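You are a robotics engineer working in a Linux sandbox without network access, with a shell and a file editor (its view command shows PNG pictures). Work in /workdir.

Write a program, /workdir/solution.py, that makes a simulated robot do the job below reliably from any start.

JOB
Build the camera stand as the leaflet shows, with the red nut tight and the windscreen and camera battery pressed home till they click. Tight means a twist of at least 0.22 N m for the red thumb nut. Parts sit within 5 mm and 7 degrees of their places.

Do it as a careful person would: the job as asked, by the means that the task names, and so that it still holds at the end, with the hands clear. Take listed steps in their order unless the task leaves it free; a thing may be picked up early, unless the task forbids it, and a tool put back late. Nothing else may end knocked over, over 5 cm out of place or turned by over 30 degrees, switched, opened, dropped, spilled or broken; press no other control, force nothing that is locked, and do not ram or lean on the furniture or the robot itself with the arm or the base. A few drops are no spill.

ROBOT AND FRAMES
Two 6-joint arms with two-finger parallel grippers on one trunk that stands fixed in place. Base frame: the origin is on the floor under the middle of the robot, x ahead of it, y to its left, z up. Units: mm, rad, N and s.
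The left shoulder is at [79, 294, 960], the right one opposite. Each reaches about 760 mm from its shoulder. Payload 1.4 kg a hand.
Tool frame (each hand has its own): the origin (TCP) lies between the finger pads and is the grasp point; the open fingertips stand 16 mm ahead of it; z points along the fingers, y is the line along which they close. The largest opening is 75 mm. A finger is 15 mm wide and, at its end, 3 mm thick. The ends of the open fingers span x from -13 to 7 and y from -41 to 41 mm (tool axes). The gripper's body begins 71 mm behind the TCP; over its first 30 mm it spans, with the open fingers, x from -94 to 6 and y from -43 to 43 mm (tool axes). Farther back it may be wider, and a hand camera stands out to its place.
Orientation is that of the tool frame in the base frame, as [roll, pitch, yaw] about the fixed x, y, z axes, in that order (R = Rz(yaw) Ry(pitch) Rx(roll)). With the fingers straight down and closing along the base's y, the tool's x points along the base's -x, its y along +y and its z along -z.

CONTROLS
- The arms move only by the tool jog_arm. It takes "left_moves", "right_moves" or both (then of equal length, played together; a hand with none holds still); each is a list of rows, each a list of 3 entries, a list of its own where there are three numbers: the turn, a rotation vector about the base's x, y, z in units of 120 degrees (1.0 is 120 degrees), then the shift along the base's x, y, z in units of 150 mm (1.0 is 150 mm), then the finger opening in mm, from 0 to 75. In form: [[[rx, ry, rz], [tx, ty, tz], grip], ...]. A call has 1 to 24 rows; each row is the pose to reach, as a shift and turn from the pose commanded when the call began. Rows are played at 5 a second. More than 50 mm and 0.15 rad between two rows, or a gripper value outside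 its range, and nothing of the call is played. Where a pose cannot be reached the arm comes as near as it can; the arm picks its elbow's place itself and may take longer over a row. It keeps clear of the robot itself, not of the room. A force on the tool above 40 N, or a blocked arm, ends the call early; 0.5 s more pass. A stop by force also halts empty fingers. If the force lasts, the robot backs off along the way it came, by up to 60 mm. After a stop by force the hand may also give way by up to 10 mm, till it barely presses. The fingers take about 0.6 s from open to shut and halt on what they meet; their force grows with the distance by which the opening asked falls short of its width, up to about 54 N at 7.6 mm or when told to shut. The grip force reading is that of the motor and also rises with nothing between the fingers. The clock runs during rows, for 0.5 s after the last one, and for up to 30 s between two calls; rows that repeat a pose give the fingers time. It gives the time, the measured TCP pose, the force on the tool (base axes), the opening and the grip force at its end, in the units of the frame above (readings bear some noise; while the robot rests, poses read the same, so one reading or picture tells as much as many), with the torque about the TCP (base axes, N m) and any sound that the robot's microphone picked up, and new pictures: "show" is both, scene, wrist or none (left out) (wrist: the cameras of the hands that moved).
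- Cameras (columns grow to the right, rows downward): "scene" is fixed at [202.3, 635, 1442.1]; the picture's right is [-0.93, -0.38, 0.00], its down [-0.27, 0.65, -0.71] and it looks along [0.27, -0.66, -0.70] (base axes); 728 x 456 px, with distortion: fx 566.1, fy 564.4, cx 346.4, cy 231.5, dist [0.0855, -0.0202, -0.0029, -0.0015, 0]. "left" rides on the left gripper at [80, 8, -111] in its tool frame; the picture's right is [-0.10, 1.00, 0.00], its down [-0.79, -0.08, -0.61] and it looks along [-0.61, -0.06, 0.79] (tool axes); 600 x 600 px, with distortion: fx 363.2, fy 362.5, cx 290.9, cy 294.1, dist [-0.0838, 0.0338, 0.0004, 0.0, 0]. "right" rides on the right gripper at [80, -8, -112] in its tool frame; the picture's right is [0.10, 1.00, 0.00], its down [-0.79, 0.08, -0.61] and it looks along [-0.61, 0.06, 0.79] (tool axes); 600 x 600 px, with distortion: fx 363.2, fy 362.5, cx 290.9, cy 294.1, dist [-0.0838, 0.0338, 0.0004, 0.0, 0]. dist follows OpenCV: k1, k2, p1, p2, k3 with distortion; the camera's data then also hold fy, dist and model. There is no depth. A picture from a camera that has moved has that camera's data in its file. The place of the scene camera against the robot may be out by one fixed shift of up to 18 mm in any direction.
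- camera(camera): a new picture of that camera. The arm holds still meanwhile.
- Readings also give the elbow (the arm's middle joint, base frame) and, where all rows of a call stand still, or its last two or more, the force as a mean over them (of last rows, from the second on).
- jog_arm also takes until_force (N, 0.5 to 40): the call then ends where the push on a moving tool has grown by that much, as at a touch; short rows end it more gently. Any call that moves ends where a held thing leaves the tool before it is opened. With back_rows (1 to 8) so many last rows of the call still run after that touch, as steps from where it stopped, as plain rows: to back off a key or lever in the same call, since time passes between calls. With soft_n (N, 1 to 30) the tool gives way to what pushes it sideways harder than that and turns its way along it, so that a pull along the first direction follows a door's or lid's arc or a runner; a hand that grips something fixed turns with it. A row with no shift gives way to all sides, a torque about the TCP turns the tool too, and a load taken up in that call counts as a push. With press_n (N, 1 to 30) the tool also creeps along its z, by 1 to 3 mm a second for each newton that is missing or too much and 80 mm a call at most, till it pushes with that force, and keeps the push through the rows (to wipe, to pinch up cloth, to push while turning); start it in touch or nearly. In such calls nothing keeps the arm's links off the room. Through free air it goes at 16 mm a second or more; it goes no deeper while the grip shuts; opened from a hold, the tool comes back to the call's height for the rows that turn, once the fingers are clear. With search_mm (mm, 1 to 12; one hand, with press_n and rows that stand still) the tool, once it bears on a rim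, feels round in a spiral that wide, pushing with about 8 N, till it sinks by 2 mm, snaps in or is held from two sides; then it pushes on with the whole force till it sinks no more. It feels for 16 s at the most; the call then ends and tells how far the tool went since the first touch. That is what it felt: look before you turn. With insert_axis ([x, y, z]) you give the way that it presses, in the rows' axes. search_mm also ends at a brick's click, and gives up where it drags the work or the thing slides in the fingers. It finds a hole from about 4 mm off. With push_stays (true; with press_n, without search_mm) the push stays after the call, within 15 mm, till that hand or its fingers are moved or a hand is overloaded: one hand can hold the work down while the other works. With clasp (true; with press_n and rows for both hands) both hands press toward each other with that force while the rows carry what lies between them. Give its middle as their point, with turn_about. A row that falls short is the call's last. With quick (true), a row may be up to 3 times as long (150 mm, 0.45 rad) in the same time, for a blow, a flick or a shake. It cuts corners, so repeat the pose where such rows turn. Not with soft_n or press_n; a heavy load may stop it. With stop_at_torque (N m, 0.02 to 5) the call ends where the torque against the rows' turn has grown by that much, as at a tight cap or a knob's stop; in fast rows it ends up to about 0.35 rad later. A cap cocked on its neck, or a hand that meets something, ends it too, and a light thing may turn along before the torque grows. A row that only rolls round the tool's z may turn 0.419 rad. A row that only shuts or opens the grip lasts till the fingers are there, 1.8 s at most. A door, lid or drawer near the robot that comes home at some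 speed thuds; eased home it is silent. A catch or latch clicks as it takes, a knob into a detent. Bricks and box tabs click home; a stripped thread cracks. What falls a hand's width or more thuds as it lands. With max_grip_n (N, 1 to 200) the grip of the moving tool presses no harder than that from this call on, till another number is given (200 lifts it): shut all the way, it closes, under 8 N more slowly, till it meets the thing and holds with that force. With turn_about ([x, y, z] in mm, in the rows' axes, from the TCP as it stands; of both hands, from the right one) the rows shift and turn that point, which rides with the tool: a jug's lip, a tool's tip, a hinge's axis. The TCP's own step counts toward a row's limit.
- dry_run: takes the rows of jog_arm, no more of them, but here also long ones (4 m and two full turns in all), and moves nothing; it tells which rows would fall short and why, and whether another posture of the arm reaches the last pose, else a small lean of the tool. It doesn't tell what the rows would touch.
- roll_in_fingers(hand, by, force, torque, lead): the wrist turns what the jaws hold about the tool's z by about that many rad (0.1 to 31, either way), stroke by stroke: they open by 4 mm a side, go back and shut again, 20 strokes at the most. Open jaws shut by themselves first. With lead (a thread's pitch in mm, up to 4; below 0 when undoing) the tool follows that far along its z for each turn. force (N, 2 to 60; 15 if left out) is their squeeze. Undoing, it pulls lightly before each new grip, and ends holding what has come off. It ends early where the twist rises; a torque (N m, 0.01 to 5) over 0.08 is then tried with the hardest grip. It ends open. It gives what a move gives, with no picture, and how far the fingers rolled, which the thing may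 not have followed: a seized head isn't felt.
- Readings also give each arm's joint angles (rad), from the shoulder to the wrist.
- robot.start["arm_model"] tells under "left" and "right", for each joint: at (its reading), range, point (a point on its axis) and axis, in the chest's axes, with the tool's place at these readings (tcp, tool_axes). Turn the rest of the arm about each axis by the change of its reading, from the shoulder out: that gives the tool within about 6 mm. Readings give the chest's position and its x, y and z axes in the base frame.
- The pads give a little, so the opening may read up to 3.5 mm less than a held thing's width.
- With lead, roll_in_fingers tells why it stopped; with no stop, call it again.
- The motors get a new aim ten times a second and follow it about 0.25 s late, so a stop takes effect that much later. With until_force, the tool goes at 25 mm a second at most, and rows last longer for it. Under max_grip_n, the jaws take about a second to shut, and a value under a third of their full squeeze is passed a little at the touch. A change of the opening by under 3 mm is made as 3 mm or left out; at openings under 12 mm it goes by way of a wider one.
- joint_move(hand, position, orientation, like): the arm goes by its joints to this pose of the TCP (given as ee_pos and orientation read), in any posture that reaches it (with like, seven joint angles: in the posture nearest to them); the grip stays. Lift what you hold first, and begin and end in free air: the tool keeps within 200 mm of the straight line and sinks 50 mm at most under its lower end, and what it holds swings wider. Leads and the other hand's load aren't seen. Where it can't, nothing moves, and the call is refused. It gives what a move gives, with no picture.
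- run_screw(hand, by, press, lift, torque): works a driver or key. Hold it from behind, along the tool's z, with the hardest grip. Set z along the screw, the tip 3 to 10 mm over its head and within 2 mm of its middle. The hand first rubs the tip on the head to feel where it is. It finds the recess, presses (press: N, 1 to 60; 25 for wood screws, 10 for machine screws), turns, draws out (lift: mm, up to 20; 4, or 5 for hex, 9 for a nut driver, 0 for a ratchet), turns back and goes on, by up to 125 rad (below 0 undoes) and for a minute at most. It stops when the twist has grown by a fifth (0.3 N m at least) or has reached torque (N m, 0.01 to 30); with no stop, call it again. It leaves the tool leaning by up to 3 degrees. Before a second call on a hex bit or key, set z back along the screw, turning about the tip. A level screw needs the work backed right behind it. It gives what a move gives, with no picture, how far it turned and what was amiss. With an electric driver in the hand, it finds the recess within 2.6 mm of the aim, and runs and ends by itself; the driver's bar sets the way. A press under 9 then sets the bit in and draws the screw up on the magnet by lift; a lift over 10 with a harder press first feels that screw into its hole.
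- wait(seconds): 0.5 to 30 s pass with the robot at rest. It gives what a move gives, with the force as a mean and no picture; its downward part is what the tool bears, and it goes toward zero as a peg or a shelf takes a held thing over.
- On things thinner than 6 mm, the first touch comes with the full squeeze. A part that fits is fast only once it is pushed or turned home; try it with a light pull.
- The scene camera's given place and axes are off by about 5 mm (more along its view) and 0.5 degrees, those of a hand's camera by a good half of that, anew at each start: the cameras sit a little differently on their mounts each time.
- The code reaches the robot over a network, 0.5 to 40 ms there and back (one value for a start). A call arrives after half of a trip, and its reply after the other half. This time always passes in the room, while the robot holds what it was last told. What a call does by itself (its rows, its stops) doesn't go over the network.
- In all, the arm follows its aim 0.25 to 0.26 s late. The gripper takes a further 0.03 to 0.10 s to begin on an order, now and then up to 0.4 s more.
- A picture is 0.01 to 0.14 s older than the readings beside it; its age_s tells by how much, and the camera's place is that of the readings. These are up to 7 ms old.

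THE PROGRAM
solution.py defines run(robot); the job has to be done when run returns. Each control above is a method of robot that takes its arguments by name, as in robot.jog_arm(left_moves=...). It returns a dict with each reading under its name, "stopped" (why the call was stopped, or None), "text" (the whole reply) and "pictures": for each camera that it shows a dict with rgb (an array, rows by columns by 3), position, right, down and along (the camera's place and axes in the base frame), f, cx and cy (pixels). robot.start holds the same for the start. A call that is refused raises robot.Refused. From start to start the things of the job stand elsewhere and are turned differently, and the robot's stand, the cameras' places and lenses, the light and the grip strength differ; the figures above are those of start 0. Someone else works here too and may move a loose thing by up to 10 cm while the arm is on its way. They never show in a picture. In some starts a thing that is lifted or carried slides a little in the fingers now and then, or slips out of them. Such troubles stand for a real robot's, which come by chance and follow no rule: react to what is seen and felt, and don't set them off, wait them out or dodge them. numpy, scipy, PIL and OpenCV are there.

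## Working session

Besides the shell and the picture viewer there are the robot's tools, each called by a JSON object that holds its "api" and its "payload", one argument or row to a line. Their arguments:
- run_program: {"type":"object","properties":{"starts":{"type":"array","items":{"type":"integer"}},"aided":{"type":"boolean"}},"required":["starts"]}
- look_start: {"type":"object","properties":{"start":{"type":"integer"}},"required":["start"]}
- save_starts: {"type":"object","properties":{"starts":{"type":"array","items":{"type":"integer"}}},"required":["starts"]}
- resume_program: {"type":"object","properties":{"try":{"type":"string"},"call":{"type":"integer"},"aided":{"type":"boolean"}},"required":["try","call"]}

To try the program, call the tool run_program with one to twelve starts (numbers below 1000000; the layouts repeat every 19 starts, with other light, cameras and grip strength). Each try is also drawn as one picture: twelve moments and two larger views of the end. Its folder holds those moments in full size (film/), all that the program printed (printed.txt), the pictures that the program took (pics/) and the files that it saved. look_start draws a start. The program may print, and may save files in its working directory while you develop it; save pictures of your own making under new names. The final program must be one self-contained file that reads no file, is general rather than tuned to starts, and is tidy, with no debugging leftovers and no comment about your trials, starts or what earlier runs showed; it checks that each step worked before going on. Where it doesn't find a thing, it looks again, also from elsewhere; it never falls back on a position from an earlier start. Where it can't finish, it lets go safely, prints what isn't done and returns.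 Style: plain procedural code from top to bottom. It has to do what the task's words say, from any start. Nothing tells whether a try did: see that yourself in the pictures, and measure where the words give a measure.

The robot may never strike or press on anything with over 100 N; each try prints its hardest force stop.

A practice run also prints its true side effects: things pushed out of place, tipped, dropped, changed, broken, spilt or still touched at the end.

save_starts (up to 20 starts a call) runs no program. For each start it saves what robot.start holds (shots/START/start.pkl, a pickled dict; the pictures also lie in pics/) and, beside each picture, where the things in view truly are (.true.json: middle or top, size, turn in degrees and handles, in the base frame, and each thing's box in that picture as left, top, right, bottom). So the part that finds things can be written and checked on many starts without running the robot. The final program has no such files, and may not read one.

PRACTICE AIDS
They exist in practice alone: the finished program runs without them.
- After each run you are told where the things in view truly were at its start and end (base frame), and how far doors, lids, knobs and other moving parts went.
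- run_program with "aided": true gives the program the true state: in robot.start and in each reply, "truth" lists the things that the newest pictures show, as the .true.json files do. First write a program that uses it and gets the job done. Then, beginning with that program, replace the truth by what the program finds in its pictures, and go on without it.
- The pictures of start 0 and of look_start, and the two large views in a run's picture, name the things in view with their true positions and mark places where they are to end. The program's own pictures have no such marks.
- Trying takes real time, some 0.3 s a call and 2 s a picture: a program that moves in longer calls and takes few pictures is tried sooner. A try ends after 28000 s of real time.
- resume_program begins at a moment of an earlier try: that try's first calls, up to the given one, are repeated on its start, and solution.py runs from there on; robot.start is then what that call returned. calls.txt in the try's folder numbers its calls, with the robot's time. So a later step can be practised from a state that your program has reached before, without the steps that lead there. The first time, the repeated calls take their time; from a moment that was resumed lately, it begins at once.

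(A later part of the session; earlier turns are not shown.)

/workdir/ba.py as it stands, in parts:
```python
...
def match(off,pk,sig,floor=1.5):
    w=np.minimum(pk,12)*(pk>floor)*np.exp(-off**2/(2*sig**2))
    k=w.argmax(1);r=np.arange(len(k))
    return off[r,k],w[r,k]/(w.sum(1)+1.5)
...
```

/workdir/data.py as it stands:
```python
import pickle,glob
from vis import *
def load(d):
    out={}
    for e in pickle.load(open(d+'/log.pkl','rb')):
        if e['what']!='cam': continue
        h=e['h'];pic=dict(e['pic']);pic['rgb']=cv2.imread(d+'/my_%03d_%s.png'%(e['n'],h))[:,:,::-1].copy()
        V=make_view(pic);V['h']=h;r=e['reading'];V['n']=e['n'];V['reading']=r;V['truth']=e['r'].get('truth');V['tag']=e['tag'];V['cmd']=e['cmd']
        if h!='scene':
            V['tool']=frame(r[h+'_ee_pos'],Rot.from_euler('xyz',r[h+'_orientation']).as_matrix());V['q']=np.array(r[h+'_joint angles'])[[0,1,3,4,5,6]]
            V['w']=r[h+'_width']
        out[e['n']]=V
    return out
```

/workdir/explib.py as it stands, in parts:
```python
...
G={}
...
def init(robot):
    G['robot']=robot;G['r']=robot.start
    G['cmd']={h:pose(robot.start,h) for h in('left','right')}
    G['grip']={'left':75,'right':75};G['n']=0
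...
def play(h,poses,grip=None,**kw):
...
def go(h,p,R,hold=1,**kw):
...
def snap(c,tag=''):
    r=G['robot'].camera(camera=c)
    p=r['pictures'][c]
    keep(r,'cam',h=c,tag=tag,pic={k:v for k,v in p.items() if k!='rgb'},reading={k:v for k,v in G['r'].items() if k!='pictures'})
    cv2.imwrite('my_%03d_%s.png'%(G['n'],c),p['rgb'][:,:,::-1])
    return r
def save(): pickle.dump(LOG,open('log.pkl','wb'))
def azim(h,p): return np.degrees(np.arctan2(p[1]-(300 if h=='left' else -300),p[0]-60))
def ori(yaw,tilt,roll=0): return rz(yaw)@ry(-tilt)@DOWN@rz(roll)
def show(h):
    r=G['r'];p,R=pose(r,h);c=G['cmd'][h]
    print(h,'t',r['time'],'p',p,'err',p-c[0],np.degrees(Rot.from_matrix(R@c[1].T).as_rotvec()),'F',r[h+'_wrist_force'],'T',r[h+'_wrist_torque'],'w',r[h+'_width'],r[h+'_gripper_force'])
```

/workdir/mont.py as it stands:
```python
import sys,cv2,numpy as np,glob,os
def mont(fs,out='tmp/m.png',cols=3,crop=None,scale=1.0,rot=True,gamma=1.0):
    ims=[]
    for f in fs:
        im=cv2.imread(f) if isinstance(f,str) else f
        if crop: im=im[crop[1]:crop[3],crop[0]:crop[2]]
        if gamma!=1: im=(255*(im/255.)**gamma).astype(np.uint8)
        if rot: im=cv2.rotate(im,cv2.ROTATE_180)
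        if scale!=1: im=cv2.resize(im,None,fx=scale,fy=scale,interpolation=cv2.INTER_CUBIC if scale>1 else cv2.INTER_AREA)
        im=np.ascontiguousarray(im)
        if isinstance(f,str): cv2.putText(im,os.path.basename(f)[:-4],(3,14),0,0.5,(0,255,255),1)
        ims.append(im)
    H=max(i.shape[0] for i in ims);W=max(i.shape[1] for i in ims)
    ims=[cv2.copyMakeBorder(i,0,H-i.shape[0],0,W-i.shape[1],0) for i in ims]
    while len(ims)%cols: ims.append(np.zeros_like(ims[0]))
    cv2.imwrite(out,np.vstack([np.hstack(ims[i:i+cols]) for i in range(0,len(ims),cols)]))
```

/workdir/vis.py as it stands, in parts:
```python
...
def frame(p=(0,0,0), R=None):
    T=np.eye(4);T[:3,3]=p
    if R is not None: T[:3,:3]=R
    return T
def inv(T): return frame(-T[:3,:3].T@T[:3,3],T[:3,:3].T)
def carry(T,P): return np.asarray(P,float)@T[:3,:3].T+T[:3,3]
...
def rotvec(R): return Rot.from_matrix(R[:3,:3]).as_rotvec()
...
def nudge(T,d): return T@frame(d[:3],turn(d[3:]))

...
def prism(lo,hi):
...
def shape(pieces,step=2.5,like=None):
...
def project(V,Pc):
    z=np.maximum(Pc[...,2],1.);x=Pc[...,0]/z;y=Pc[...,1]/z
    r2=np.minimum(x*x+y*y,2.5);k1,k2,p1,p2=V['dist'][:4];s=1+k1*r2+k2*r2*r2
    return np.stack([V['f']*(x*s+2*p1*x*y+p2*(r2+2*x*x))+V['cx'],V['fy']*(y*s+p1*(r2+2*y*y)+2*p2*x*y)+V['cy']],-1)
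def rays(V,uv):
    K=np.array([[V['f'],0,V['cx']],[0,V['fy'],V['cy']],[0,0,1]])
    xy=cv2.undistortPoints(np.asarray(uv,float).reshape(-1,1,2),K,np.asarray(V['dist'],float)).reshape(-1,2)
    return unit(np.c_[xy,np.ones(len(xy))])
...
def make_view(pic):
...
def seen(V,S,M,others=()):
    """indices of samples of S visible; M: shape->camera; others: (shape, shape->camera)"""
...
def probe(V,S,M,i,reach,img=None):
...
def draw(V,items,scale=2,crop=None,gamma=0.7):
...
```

View /workdir/tmp/m.png

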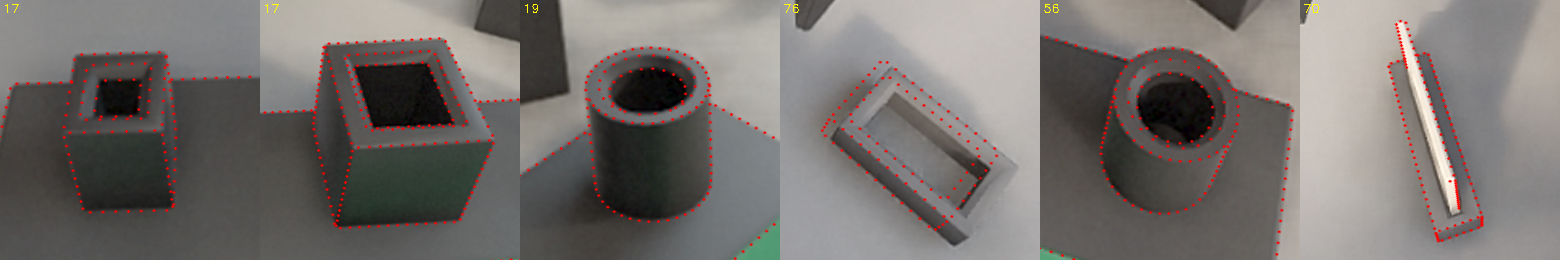

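```bash
cd /workdir
cat > e2.py <<'EOF'
def run(robot):
    init(robot)
    def v(h,p,dyaw,tilt,tag=''):
        r=go(h,p,ori(azim(h,p)+dyaw,tilt))
        if r: snap(h,tag)
    def grips(h):
        for g in (75,55,35,15,0,75):
            play(h,[G['cmd'][h]]*3,grip=g);snap(h,'grip%d'%g);show(h)
    # start 5 board (508,-50)
    go('left',[350,350,980],ori(0,0));go('right',[350,-350,980],ori(0,0))
    go('left',[420,420,850],ori(20,0));grips('left')
    go('right',[400,-480,850],ori(-20,0));grips('right')
    go('right',[350,-350,980],ori(0,0))
    h='right'
    v(h,[520,-230,920],0,15)
    v(h,[590,-230,900],0,30,'lamp')
    v(h,[600,-230,885],0,20,'lamp')
    v(h,[580,-220,880],35,35,'lamp')
    v(h,[560,-210,870],-15,45,'lamp')
    v(h,[545,-250,850],30,35,'lamp')
    v(h,[440,-210,880],0,0,'cam')
    v(h,[440,-210,860],-40,15,'cam')
    v(h,[400,-190,820],-40,35,'cam')
    v(h,[420,-230,820],40,35,'cam')
    v(h,[460,-340,830],0,0,'bat')
    v(h,[450,-330,800],-50,25,'bat')
    v(h,[450,-350,800],50,25,'bat')
    v(h,[350,-230,900],0,0)
    # look at right hand from left
    go('right',[420,-60,880],ori(0,0))
    go('left',[400,250,980],ori(-60,30))
    v('left',[440,90,900],-55,50,'hand')
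    go('right',[420,-60,880],ori(90,0));snap('left','hand');snap('right','hand')
    go('right',[420,-60,900],ori(45,0));snap('left','hand')
    go('right',[420,-60,900],ori(0,50));snap('left','hand');snap('scene')
    save()
EOF
cat kin.py explib.py e2.py > solution.py
```

```text
(no output)
```

{"api": "run_program", "payload": {
  "starts": [5],
  "aided": true
}}

```text
start 5: the program ran to its end; ended at 73 s after 69 calls; force stops 0; side effects: none; picture: runs/005_start5/film.png
truly, at the start (base frame, mm): silver post middle [603.0, 125.0, 839.0], turned -90.0 degrees; blue camera arm middle [553.0, 254.0, 755.0], turned 141.0 degrees; black camera middle [441.0, -211.0, 775.0], turned -26.0 degrees; small lamp middle [603.0, -230.0, 797.0], turned -90.0 degrees; white diffuser middle [528.0, -305.0, 770.0], turned -90.0 degrees; silver microphone middle [618.0, -320.0, 789.0], turned -90.0 degrees; red thumb nut middle [373.0, -107.0, 756.0], turned -105.0 degrees; yellow camera battery middle [464.0, -341.0, 751.0], turned 153.0 degrees; orange windscreen middle [354.0, -227.0, 759.0], turned -57.0 degrees; stand plate middle [498.0, -50.0, 767.0], turned -90.0 degrees; grey kit board middle [508.0, -50.0, 755.0], turned -90.0 degrees
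truly, at the end (base frame, mm): silver post middle [603.0, 125.0, 839.0], turned -90.0 degrees; blue camera arm middle [553.0, 254.0, 755.0], turned 141.0 degrees; black camera middle [442.0, -211.0, 775.0], turned -27.0 degrees; small lamp middle [603.0, -230.0, 797.0], turned -92.0 degrees; white diffuser middle [528.0, -305.0, 770.0], turned -90.0 degrees; silver microphone middle [618.0, -320.0, 789.0], turned -90.0 degrees; red thumb nut middle [373.0, -107.0, 756.0], turned -105.0 degrees; orange windscreen middle [354.0, -227.0, 759.0], turned -57.0 degrees; stand plate middle [498.0, -50.0, 767.0], turned -90.0 degrees; grey kit board middle [508.0, -50.0, 755.0], turned -90.0 degrees; stand leaflet middle [799.0, -47.0, 873.0], turned -92.0 degrees
left t 6.9 p [417.3 419.  851.8] err [-2.7 -1.   1.8] [-0.149  0.312 -0.313] F [-5.0, -1.3, 0.0] T [0.03, 0.04, -0.05] w 75.0 0.1
left t 8.2 p [418.3 419.3 851.3] err [-1.7 -0.7  1.3] [ 0.086  0.031 -0.027] F [-3.8, -2.1, 0.2] T [0.0, 0.0, -0.03] w 55.1 0.0
left t 9.6 p [418.2 419.3 851.2] err [-1.8 -0.7  1.2] [0.086 0.031 0.087] F [0.6, 0.1, 0.5] T [0.01, 0.01, -0.01] w 35.0 0.1
left t 10.9 p [418.3 419.  851.2] err [-1.7 -1.   1.2] [0.086 0.031 0.03 ] F [0.4, -0.4, 0.2] T [0.03, -0.03, -0.05] w 15.0 0.0
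left t 12.2 p [418.1 419.1 851. ] err [-1.9 -0.9  1. ] [0.086 0.031 0.03 ] F [1.0, 0.3, 1.3] T [0.0, 0.02, -0.02] w 0.0 39.5
left t 13.8 p [418.3 418.8 850.9] err [-1.7 -1.2  0.9] [0.086 0.031 0.03 ] F [-1.8, -0.4, -0.1] T [0.03, 0.01, -0.02] w 75.0 0.1
right t 16.8 p [ 398.7 -478.8  853.1] err [-1.3  1.2  3.1] [0.125 0.077 0.084] F [-4.6, 2.4, -0.8] T [0.03, 0.04, 0.04] w 75.0 0.1
right t 18.2 p [ 398.6 -478.8  853.1] err [-1.4  1.2  3.1] [0.125 0.077 0.084] F [0.4, -0.7, 1.4] T [0.02, 0.03, 0.03] w 55.1 0.1
right t 19.5 p [ 398.4 -478.8  853. ] err [-1.6  1.2  3. ] [0.125 0.077 0.084] F [0.7, -1.4, 0.6] T [0.02, 0.01, -0.01] w 35.0 0.0
right t 20.9 p [ 398.8 -478.7  852.9] err [-1.2  1.3  2.9] [0.125 0.077 0.084] F [0.2, -1.0, 0.2] T [-0.01, 0.01, 0.03] w 15.0 0.0
right t 22.2 p [ 398.6 -478.7  852.8] err [-1.4  1.3  2.8] [0.125 0.077 0.084] F [0.7, -0.8, 1.5] T [-0.03, -0.01, 0.01] w 0.0 39.6
right t 23.7 p [ 398.6 -478.7  852.6] err [-1.4  1.3  2.6] [0.144 0.13  0.084] F [0.6, -0.5, 1.9] T [0.02, 0.03, -0.01] w 75.0 0.0
```

```bash
cd /workdir; python3 -c "
from mont import *
fs=sorted(glob.glob('runs/005_start5/my_*.png'))
print([f[-13:-4] for f in fs])
mont([fs[0],fs[2],fs[4]],'tmp/m0.png',3,(0,220,600,600),gamma=0.6,rot=False)
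mont(fs[13:25],'tmp/m1.png',6,(150,20,450,330),gamma=0.7)
mont([f for f in fs[26:] if 'left' in f],'tmp/m2.png',4,(0,0,600,480),gamma=0.7,scale=0.7)
"
```

```text
['_005_left', '_007_left', '_009_left', '_011_left', '_013_left', '_015_left', '018_right', '020_right', '022_right', '024_right', '026_right', '028_right', '031_right', '033_right', '035_right', '037_right', '039_right', '041_right', '043_right', '045_right', '047_right', '049_right', '051_right', '053_right', '055_right', '057_right', '_061_left', '_063_left', '064_right', '_066_left', '_068_left', '069_scene']
```

View /workdir/tmp/m0.png

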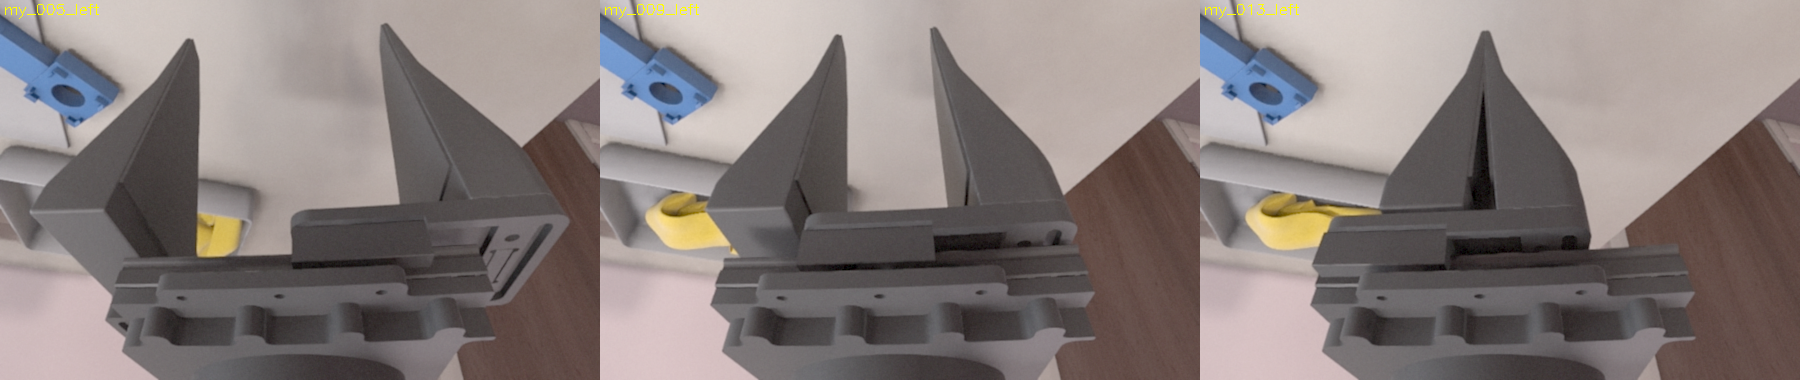

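View /workdir/tmp/m1.png

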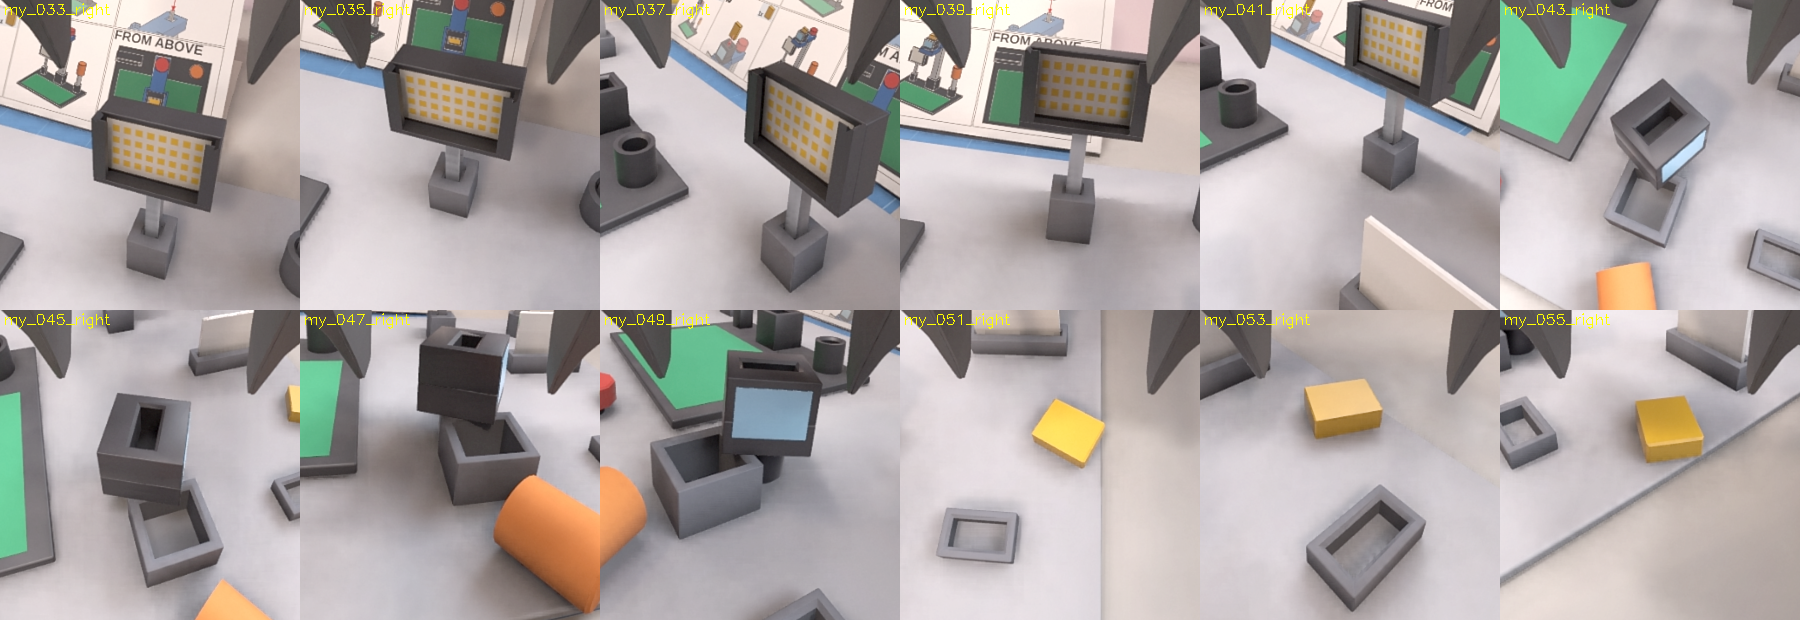

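View /workdir/tmp/m2.png

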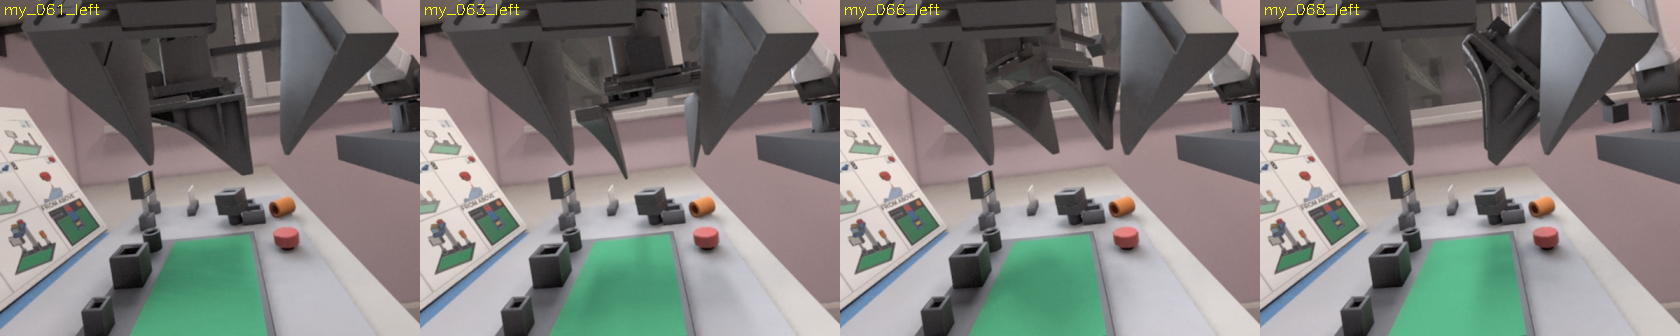

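```bash
cd /workdir; cat > t5.py <<'EOF'
from ba import *
D=load('runs/005_start5')
def crossings(V,row):
    g=V['rgb'][row].astype(float).mean(1);g=np.convolve(g,[.25,.5,.25],'same');d=np.diff(g)
    out=[]
    for i in range(3,len(d)-3):
        if abs(d[i])>9 and abs(d[i])==np.abs(d[i-3:i+4]).max():
            a,b,c=np.abs(d[i-1:i+2]);out.append((i+.5+.5*(a-c)/(a-2*b+c),np.sign(d[i])))
    return out
for n in (5,18):
    V=D[n];X=inv(V['tool'])@V['T'];print(n,X[:3,3])
    for row in (244,248,252,256,260,264,270,276,282,290,300,320,340,360,380,400,415):
        c=[(u,s) for u,s in crossings(V,row) if 30<u<570]
        s=''
        for u,sg in c:
            d=X[:3,:3]@rays(V,[[u,row]])[0];o=X[:3,3]
            side=np.sign(u-290)
            inner=(sg*side<0)
            p=o+d*((side*37.5-o[1])/d[1]) if inner else o+d*((5-o[0])/d[0])
            s+=' %s(%.1f %.1f %.1f)'%('in' if inner else 'out',*p)
        print(row,s)
ims=[]
for n,u in ((5,190),(5,388),(13,286)):
    ims.append(cv2.resize(D[n]['rgb'][235:315,u-40:u+40,::-1],None,fx=4,fy=4,interpolation=cv2.INTER_CUBIC))
for n,b in ((61,(200,250,400,450)),(63,(200,300,350,450))):
    ims.append(cv2.resize(D[n]['rgb'][b[1]-20:b[3]-20,b[0]:b[2],::-1],(320,320),interpolation=cv2.INTER_CUBIC))
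mont(ims,cols=5,rot=False,gamma=0.55)
EOF
python3 t5.py
```

```text
5 [  78.891    8.696 -111.534]
244  out(5.0 -124.4 40.4) in(52.7 -37.5 -57.8) in(4.9 37.5 11.9) out(5.0 39.7 11.4)
248  out(5.0 -121.0 36.0) out(5.0 -121.0 36.0) in(51.9 -37.5 -58.0) in(1.0 37.5 15.3) out(5.0 40.3 8.2)
252  out(5.0 -118.0 31.7) in(-1.0 37.5 15.5) out(5.0 40.8 5.2)
256  in(52.4 -37.5 -61.3) out(5.0 -115.2 27.7) in(50.7 -37.5 -58.7) in(-3.0 37.5 15.6) out(5.0 41.3 2.3)
260  in(51.2 -37.5 -60.7) out(5.0 -112.3 23.8) out(5.0 -41.5 12.1) in(5.4 -37.5 10.8) in(-4.9 37.5 15.6) out(5.0 41.8 -0.6)
264  in(48.5 -37.5 -57.8) out(5.0 -42.0 9.2) in(3.6 -37.5 10.7) in(-6.8 37.5 15.4) out(5.0 42.3 -3.3)
270  in(46.7 -37.5 -57.1) out(5.0 -93.1 12.7) in(44.1 -37.5 -53.3) out(5.0 -42.8 5.1) in(0.8 -37.5 10.5) in(-9.1 37.5 14.4) out(5.0 43.0 -7.2)
276  out(5.0 -108.3 10.5) in(46.2 -37.5 -58.4) in(42.0 -37.5 -52.3) out(5.0 -43.5 1.1) in(-2.2 -37.5 10.6) in(-11.0 37.5 12.7) out(5.0 43.6 -11.0)
282  out(5.0 -100.9 5.1) in(46.0 -37.5 -59.9) in(39.1 -37.5 -50.5) out(5.0 -44.2 -2.7) in(-4.8 -37.5 9.8) in(-12.8 37.5 10.8) out(5.0 44.3 -14.5)
290  out(5.0 -92.7 -1.4) in(35.6 -37.5 -48.7) out(5.0 -45.1 -7.5) in(-7.0 -37.5 7.2) in(-15.3 37.5 8.6) out(5.0 46.1 -19.2)
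300  out(5.0 -75.5 -9.7) in(30.7 -37.5 -46.1) out(5.0 -46.3 -13.2) in(-9.6 -37.5 3.9) in(-18.2 37.5 5.5) out(5.0 48.4 -24.6)
320  in(43.8 -37.5 -67.7) out(5.0 -80.2 -20.3) in(35.0 -37.5 -58.0) out(5.0 -65.0 -21.8) in(27.7 -37.5 -49.9) out(5.0 -50.4 -23.3) in(-15.0 -37.5 -2.4) in(-23.4 37.5 -1.2) out(5.0 52.4 -34.4)
340  out(5.0 -73.1 -30.7) out(5.0 -69.4 -31.0) in(34.1 -37.5 -62.8) in(32.2 -37.5 -60.9) out(5.0 -54.4 -32.3) in(-19.7 -37.5 -9.1) in(-27.7 37.5 -8.4) out(5.0 56.0 -43.0) in(45.3 37.5 -81.2)
360  out(5.0 -66.6 -39.8) out(5.0 -57.8 -40.4) in(-23.8 -37.5 -16.1) in(-31.9 37.5 -15.4) out(5.0 59.0 -50.6) in(39.5 37.5 -79.2)
380  in(-28.2 -37.5 -22.3) in(-35.6 37.5 -22.4)
400  out(5.0 -63.9 -54.3) in(-39.7 37.5 -28.7)
415  out(5.0 -64.4 -59.0) in(-35.3 -37.5 -33.2) in(-42.6 37.5 -33.4) in(-0.5 37.5 -61.3)
18 [  79.968   -6.059 -111.45 ]
244  in(40.7 37.5 -35.8) out(5.0 85.7 34.7)
248  out(5.0 -37.2 10.0) in(-5.2 -37.5 27.2) in(40.7 37.5 -37.7) out(5.0 82.6 30.4) out(5.0 107.9 35.1)
252  out(5.0 -37.7 6.9) in(-7.8 -37.5 28.0) out(5.0 77.1 25.9) out(5.0 104.1 30.7)
256  out(5.0 -38.2 4.0) in(-9.8 -37.5 27.9) out(5.0 75.5 22.3) out(5.0 100.5 26.6)
260  out(5.0 -38.7 1.1) in(-11.9 -37.5 27.7) out(5.0 73.9 18.8) out(5.0 87.8 21.1) out(5.0 97.0 22.6)
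264  out(5.0 -39.2 -1.7) in(-14.0 -37.5 27.6) in(7.0 37.5 6.8) out(5.0 42.6 10.6) out(5.0 72.4 15.4)
270  out(5.0 -39.9 -5.6) in(-16.8 -37.5 26.8) in(3.9 37.5 7.1) out(5.0 43.5 6.5) out(5.0 70.3 10.5)
276  out(5.0 -40.5 -9.4) in(-19.1 -37.5 25.3) in(1.1 37.5 7.0) out(5.0 44.2 2.4) out(5.0 68.3 5.9)
282  out(5.0 -41.3 -13.1) in(-20.9 -37.5 23.0) in(-1.7 37.5 6.7) out(5.0 44.9 -1.4) out(5.0 66.5 1.6) out(5.0 116.3 8.6)
290  out(5.0 -42.9 -17.8) in(-23.5 -37.5 20.4) in(-4.0 37.5 4.5) out(5.0 45.7 -6.3) out(5.0 64.0 -3.9) in(46.6 37.5 -62.0)
300  out(5.0 -45.2 -23.3) in(-6.7 37.5 1.3) out(5.0 46.9 -12.0) out(5.0 61.2 -10.3) in(38.3 37.5 -54.5)
320  out(5.0 -49.3 -33.2) in(-12.2 37.5 -4.5) out(5.0 50.7 -22.2) out(5.0 56.3 -21.7) in(36.6 37.5 -58.8) out(5.0 73.9 -19.9)
340  out(5.0 -52.9 -41.9) in(-16.7 37.5 -11.3) out(5.0 54.6 -31.3) out(5.0 85.1 -28.7) in(47.4 37.5 -75.1)
360  out(5.0 -56.0 -49.6) in(-41.0 -37.5 -6.6) in(-21.0 37.5 -17.7) out(5.0 58.1 -39.5)
380  out(5.0 -56.9 -56.2) in(-45.8 -37.5 -13.6) in(-25.3 37.5 -24.0) out(5.0 61.2 -46.9) out(5.0 64.9 -46.6)
400  out(5.0 -56.9 -62.1) in(-2.5 -37.5 -54.9) in(-49.8 -37.5 -20.9) in(-29.5 37.5 -30.0) out(5.0 64.1 -53.6) in(38.4 37.5 -79.1) in(39.3 37.5 -79.8) in(40.0 37.5 -80.3)
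415  out(5.0 -56.9 -66.2) in(-9.3 -37.5 -54.9) in(-52.4 -37.5 -26.4) in(-32.1 37.5 -34.7) out(5.0 64.6 -58.3) out(5.0 67.5 -58.2) in(37.0 37.5 -80.8) in(38.3 37.5 -81.7)
```

View /workdir/tmp/m.png

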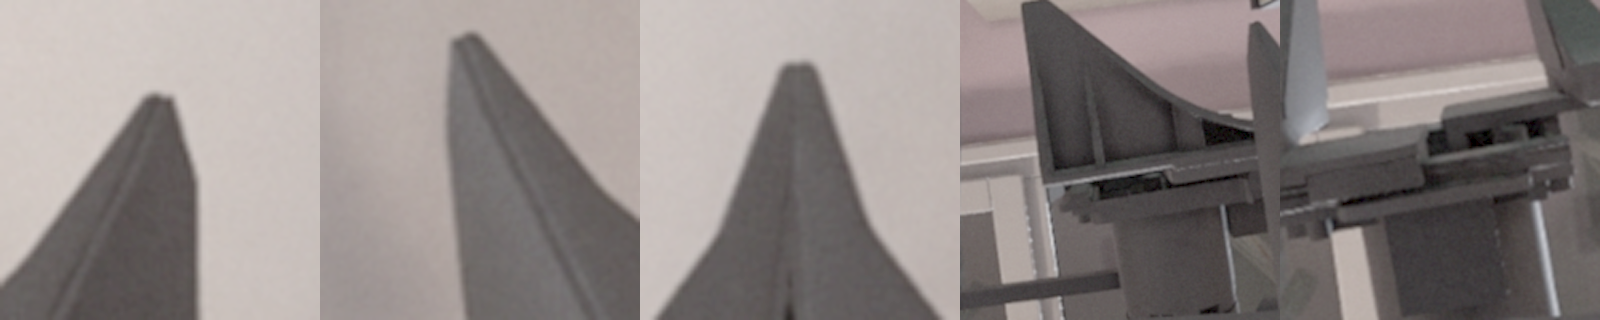

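```bash
cd /workdir; cat >> vis.py <<'EOF'
def slopes(V,S,M,i,n):
    P=S['P'][i];Pc=carry(M,P);u0=project(V,Pc)
    g=np.stack([((project(V,Pc+0.01*M[:3,k])-u0)*n).sum(1)/0.01 for k in range(3)],1)
    return np.hstack([g,np.cross(P,g)])
def gap(A,B):
    D=inv(A)@B
    return np.r_[D[:3,3],rotvec(D)]
def settle(layout,spread,sigmas,x=None,channel='img',floor=1.5):
    """layout(x)->[(view,shape,M,blockers)]"""
    spread=np.array(spread,float);k=len(spread);x=np.zeros(k) if x is None else np.array(x,float)
    H=np.zeros((k,k));hits=count=0
    for sig in sigmas:
        items=layout(x);steps=[layout(x+1e-3*spread*e) for e in np.eye(k)]
        H=np.zeros((k,k));g=np.zeros(k);hits=count=0
        for j,(V,S,M,blockers) in enumerate(items):
            i=seen(V,S,M,blockers)
            if len(i)<3: continue
            uv,n,off,pk=probe(V,S,M,i,int(2.5*sig)+1,V[channel])
            w=np.minimum(pk,12)*(pk>floor)*np.exp(-off**2/(2*sig**2))
            b=w.argmax(1);r=np.arange(len(b));e=off[r,b];w=w[r,b]/(w.sum(1)+1.5)
            J=slopes(V,S,M,i,n)@np.stack([gap(M,s[j][2]) for s in steps],1)*1e3
            hits+=((np.abs(e)<1.2)&(w>0.25)).sum();count+=len(i);w=w*0.2/sig**2
            H+=J.T@(w[:,None]*J);g+=J.T@(w*e)
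        x=x+spread*np.linalg.solve(H+np.eye(k),g-x/spread)
    return dict(x=x,info=H/np.outer(spread,spread),hits=hits,count=count,share=hits/max(count,1))
EOF
cat > t6.py <<'EOF'
from ba import *
D=load('runs/005_start5')
par=dict(zt=16.,z1=-14.,z2=-56.,f0=5.,f1=5.,f2=5.,b0=-6.,b1=-26.,b2=-55.,t0=2.3,t1=7.,t2=24.,i1=0.,i2=0.,zb=8.,bb=-12.)
def finger(p,s):
    g=type('',(),p)
    sec=lambda z,f,b,i,t:np.array([[b,s*i,z],[f,s*i,z],[f,s*t,z],[b,s*t,z]])
    u=(g.zt-g.zb)/(g.zt-g.z1);mix=lambda a,b:a+(b-a)*u
    A=sec(g.zt,g.f0,g.b0,0,g.t0);B=sec(g.zb,mix(g.f0,g.f1),g.bb,0,mix(g.t0,g.t1));C=sec(g.z1,g.f1,g.b1,0,g.t1);E=sec(g.z2,g.f2,g.b2,0,g.t2)
    return [prism(B,A),prism(C,B),prism(E,C)]
groups=[[D[n] for n in (5,7,9,11,13)],[D[n] for n in (18,20,22,24,26)]]
X=[inv(g[0]['tool'])@g[0]['T'] for g in groups]
for s in range(19):
    d=pickle.load(open(f'shots/{s}/start.pkl','rb'))
    for h in('left','right'):
        V=make_view(d['pictures'][h]);V['w']=75.;V['h']=h;V['n']=s
        groups.append([V]);X.append(inv(frame(d[h+'_ee_pos'],Rot.from_euler('xyz',d[h+'_orientation']).as_matrix()))@V['T'])
for g in groups:
    for V in g:
        V['mask']=np.zeros((600,600),np.uint8);V['mask'][385:]=1
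xs=[np.zeros(6) for g in groups];free=[k for k in par if k not in('i1','i2','z2','zt','f0')]
SP=np.array([2.5]*3+[.004]*3)
def items(j,x,F):
    M=inv(nudge(X[j],x));out=[]
    for V in groups[j]:
        Ms={s:M@frame([0,s*max(V['w'],0)/2,0]) for s in(1,-1)}
        out+=[(V,F[s],Ms[s],[(F[-s],Ms[-s])] if V['w']>3 else []) for s in(1,-1)]
    return out
for it,sig in enumerate((5,4,3,3,2,2,1.5,1.5,1,1,1,.7,.7)):
    F={s:shape(finger(par,s),1.5) for s in(1,-1)};dF=[]
    for k in free:
        q=dict(par);q[k]+=.01;dF.append({s:shape(finger(q,s),like=F[s])['P'] for s in(1,-1)})
    nf=len(free);N=nf+6*len(groups);H=np.zeros((N,N));gr=np.zeros(N);H[:nf,:nf]=np.eye(nf)/25;tot=sq=0
    for j in range(len(groups)):
        xs[j]=settle(lambda x:items(j,x,F),SP,(sig,sig),xs[j])['x']
        I=items(j,xs[j],F);st=[items(j,xs[j]+e*1e-5,F) for e in np.eye(6)];sl=slice(nf+6*j,nf+6*j+6)
        H[sl,sl]+=np.diag(1/SP**2);gr[sl]-=xs[j]/SP**2
        for a,(V,S,M,bl) in enumerate(I):
            s=1 if S is F[1] else -1;i=seen(V,S,M,bl);uv,n,off,pk=probe(V,S,M,i,int(2.5*sig)+1);e,w=match(off,pk,sig);tot+=w.sum();sq+=(w*e*e).sum();w=w*.2/sig**2
            J=np.hstack([np.stack([((project(V,carry(M,P[s][i]))-uv)*n).sum(1)/.01 for P in dF],1),slopes(V,S,M,i,n)@np.stack([gap(M,t[a][2]) for t in st],1)*1e5])
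            ix=np.r_[np.arange(nf),np.arange(sl.start,sl.stop)];H[np.ix_(ix,ix)]+=J.T@(w[:,None]*J);gr[ix]+=J.T@(w*e)
    d=np.linalg.solve(H,gr)
    for a,k in enumerate(free): par[k]+=d[a]
    for j in range(len(groups)): xs[j]=xs[j]+d[nf+6*j:nf+6*j+6]
print(np.sqrt(sq/tot),{k:round(float(v),2) for k,v in par.items()})
T=np.array([nudge(X[j],xs[j])[:3,3]-X[j][:3,3] for j in range(len(X))]);A=np.degrees(np.array(xs)[:,3:])
for k in (0,1): print('mean',T[2+k::2].mean(0),'sd',T[2+k::2].std(0),A[2+k::2].mean(0),A[2+k::2].std(0),'abs',np.array([nudge(X[j],xs[j])[:3,3] for j in range(2+k,len(X),2)]).mean(0),np.array([nudge(X[j],xs[j])[:3,3] for j in range(2+k,len(X),2)]).std(0))
print(T[:2],T[12:14],A[:2],A[12:14]);print('start12',T[26:28])
ims=[]
for j,a in ((0,0),(0,4),(1,2),(2,0),(3,0),(16,0)):
    V=groups[j][a];ims.append(draw(V,[(S,M,(0,0,255)) for W,S,M,b in items(j,xs[j],F) if W is V],1.5,(110,230,480,390)))
mont(ims,cols=3,rot=False)
EOF
python3 t6.py
```

```text
0.3876521042355113 {'zt': 16.0, 'z1': -12.96, 'z2': -56.0, 'f0': 5.0, 'f1': 7.05, 'f2': 11.53, 'b0': -5.27, 'b1': -27.39, 'b2': -53.51, 't0': 2.96, 't1': 6.46, 't2': 19.18, 'i1': 0.0, 'i2': 0.0, 'zb': 2.28, 'bb': -17.8}
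mean [-0.369 -0.745  0.839] sd [2.297 2.125 2.537] [0.042 0.342 0.131] [0.109 0.145 0.134] abs [  79.871    7.207 -110.735] [2.21  1.84  2.534]
mean [-0.749  0.172  1.657] sd [2.684 1.939 3.199] [-0.003 -0.35  -0.144] [0.137 0.161 0.137] abs [  79.447   -7.641 -109.883] [2.533 1.609 3.066]
[[-0.754 -0.122  2.867]
 [ 1.148 -1.392  0.254]] [[-0.354 -0.168  3.542]
 [ 2.034 -1.912  0.722]] [[ 0.439  0.319 -0.181]
 [ 0.36  -0.562  0.052]] [[ 0.183  0.183 -0.122]
 [ 0.162 -0.227 -0.031]]
start12 [[-0.609 -1.478  3.929]
 [-0.405 -2.405 -2.026]]
```

View /workdir/tmp/m.png

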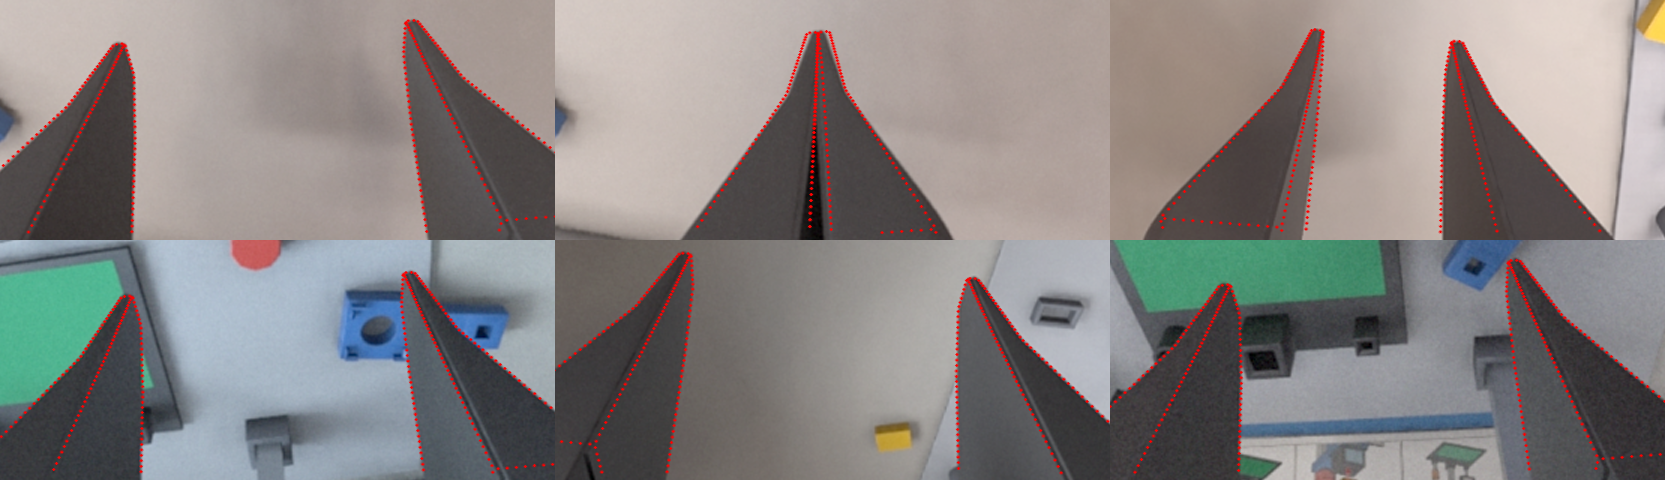

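```bash
cd /workdir; python3 - <<'EOF'
s=open('t6.py').read()
s=s.replace("par=dict(zt=16.,z1=-14.,z2=-56.,f0=5.,f1=5.,f2=5.,b0=-6.,b1=-26.,b2=-55.,t0=2.3,t1=7.,t2=24.,i1=0.,i2=0.,zb=8.,bb=-12.)","par=dict(zt=16.,z1=-13.,z2=-50.,f0=5.,f1=6.,f2=8.,b0=-5.5,b1=-27.,b2=-50.,t0=2.6,t1=6.5,t2=18.,i0=0.,i1=0.,i2=1.,zb=8.,bb=-12.)")
s=s.replace("A=sec(g.zt,g.f0,g.b0,0,g.t0);B=sec(g.zb,mix(g.f0,g.f1),g.bb,0,mix(g.t0,g.t1));C=sec(g.z1,g.f1,g.b1,0,g.t1);E=sec(g.z2,g.f2,g.b2,0,g.t2)","A=sec(g.zt,g.f0,g.b0,g.i0,g.t0);C=sec(g.z1,g.f1,g.b1,g.i1,g.t1);E=sec(g.z2,g.f2,g.b2,g.i2,g.t2)")
s=s.replace("[prism(B,A),prism(C,B),prism(E,C)]","[prism(C,A),prism(E,C)]").replace("(5,7,9,11,13)","(5,7,9,11)").replace("(18,20,22,24,26)","(18,20,22,24)")
s=s.replace("not in('i1','i2','z2','zt','f0')","not in('zb','bb','z2','zt','f0')").replace("V['mask'][385:]=1","V['mask'][355:]=1")
s=s.replace(";dF=[]\n",";dF=[]\n    for S in F.values(): S['sharp'][:]=False\n").replace("((0,0),(0,4),(1,2)","((0,0),(0,3),(1,2)").replace("1,1,1,.7,.7)","1,1,1,1,1,.7,.7,.7)")
open('t6.py','w').write(s)
EOF
python3 t6.py
```

```text
0.24497326253970853 {'zt': 16.0, 'z1': -11.32, 'z2': -50.0, 'f0': 5.0, 'f1': 5.47, 'f2': 5.81, 'b0': -6.88, 'b1': -29.75, 'b2': -49.21, 't0': 2.93, 't1': 7.47, 't2': 23.22, 'i0': 0.19, 'i1': 0.59, 'i2': 4.42, 'zb': 8.0, 'bb': -12.0}
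mean [-0.341  0.229  0.472] sd [2.451 2.261 2.454] [0.005 0.014 0.009] [0.059 0.061 0.135] abs [  79.899    8.181 -111.102] [2.375 1.977 2.449]
mean [-0.787 -0.825  1.292] sd [2.834 2.11  3.19 ] [-0.01  -0.016 -0.02 ] [0.072 0.07  0.113] abs [  79.41    -8.638 -110.248] [2.711 1.801 3.066]
[[ 0.051  0.571  2.903]
 [ 1.783 -3.003  0.334]] [[-0.075  0.567  3.114]
 [ 2.276 -2.677  0.685]] [[ 0.112  0.109 -0.32 ]
 [ 0.084  0.003  0.121]] [[ 0.072 -0.058 -0.299]
 [ 0.024  0.019  0.124]]
start12 [[-0.561 -0.521  3.354]
 [-0.771 -4.017 -2.414]]
```

View /workdir/tmp/m.png

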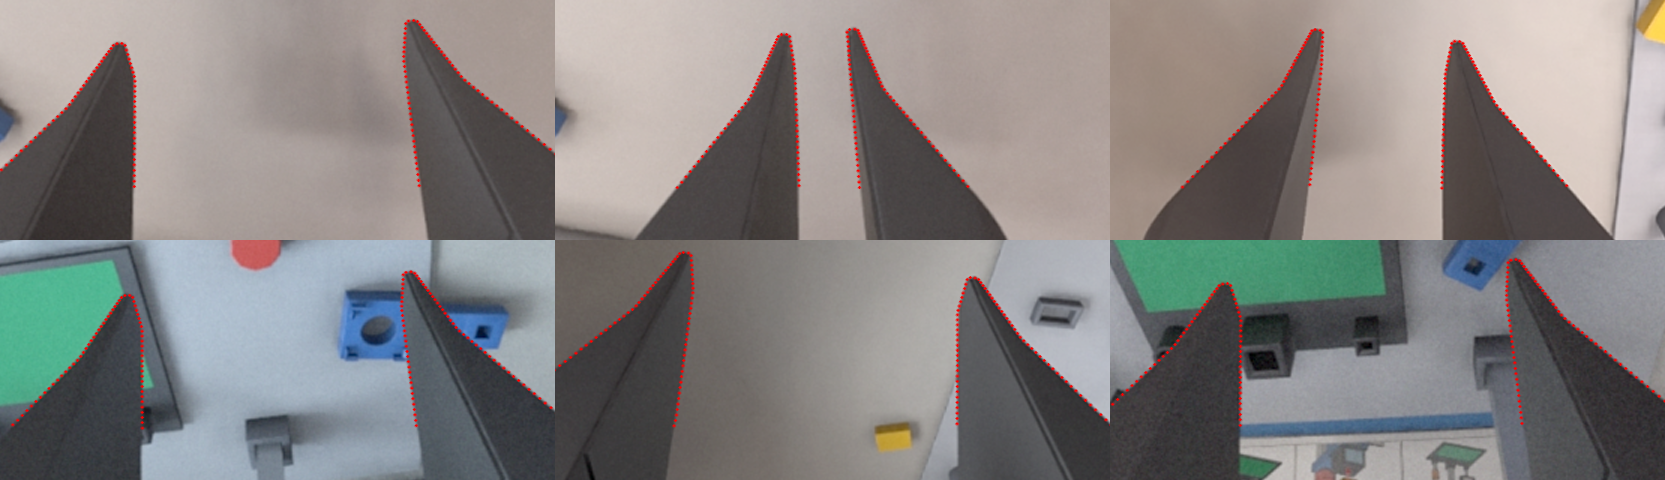

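```bash
cd /workdir
python3 -c "
import cv2,numpy as np
def c(f,x0,y0,x1,y1,g=0.55):
    im=cv2.rotate(cv2.imread(f),cv2.ROTATE_180)[y0:y1,x0:x1]
    return cv2.resize((255*(im/255.)**g).astype(np.uint8),(int((x1-x0)*440/(y1-y0)),440),interpolation=cv2.INTER_CUBIC)
d='runs/005_start5/'
a=c(d+'my_035_right.png',225,305,390,440)
b=c(d+'my_037_right.png',285,320,445,495)
e=c('runs/004_start12/my_043_left.png',285,420,375,560,1)
f=c('runs/004_start12/my_035_left.png',330,365,540,540,.8)
cv2.imwrite('tmp/m.png',np.hstack([a,b,e,f]))
"
```

```text
(no output)
```

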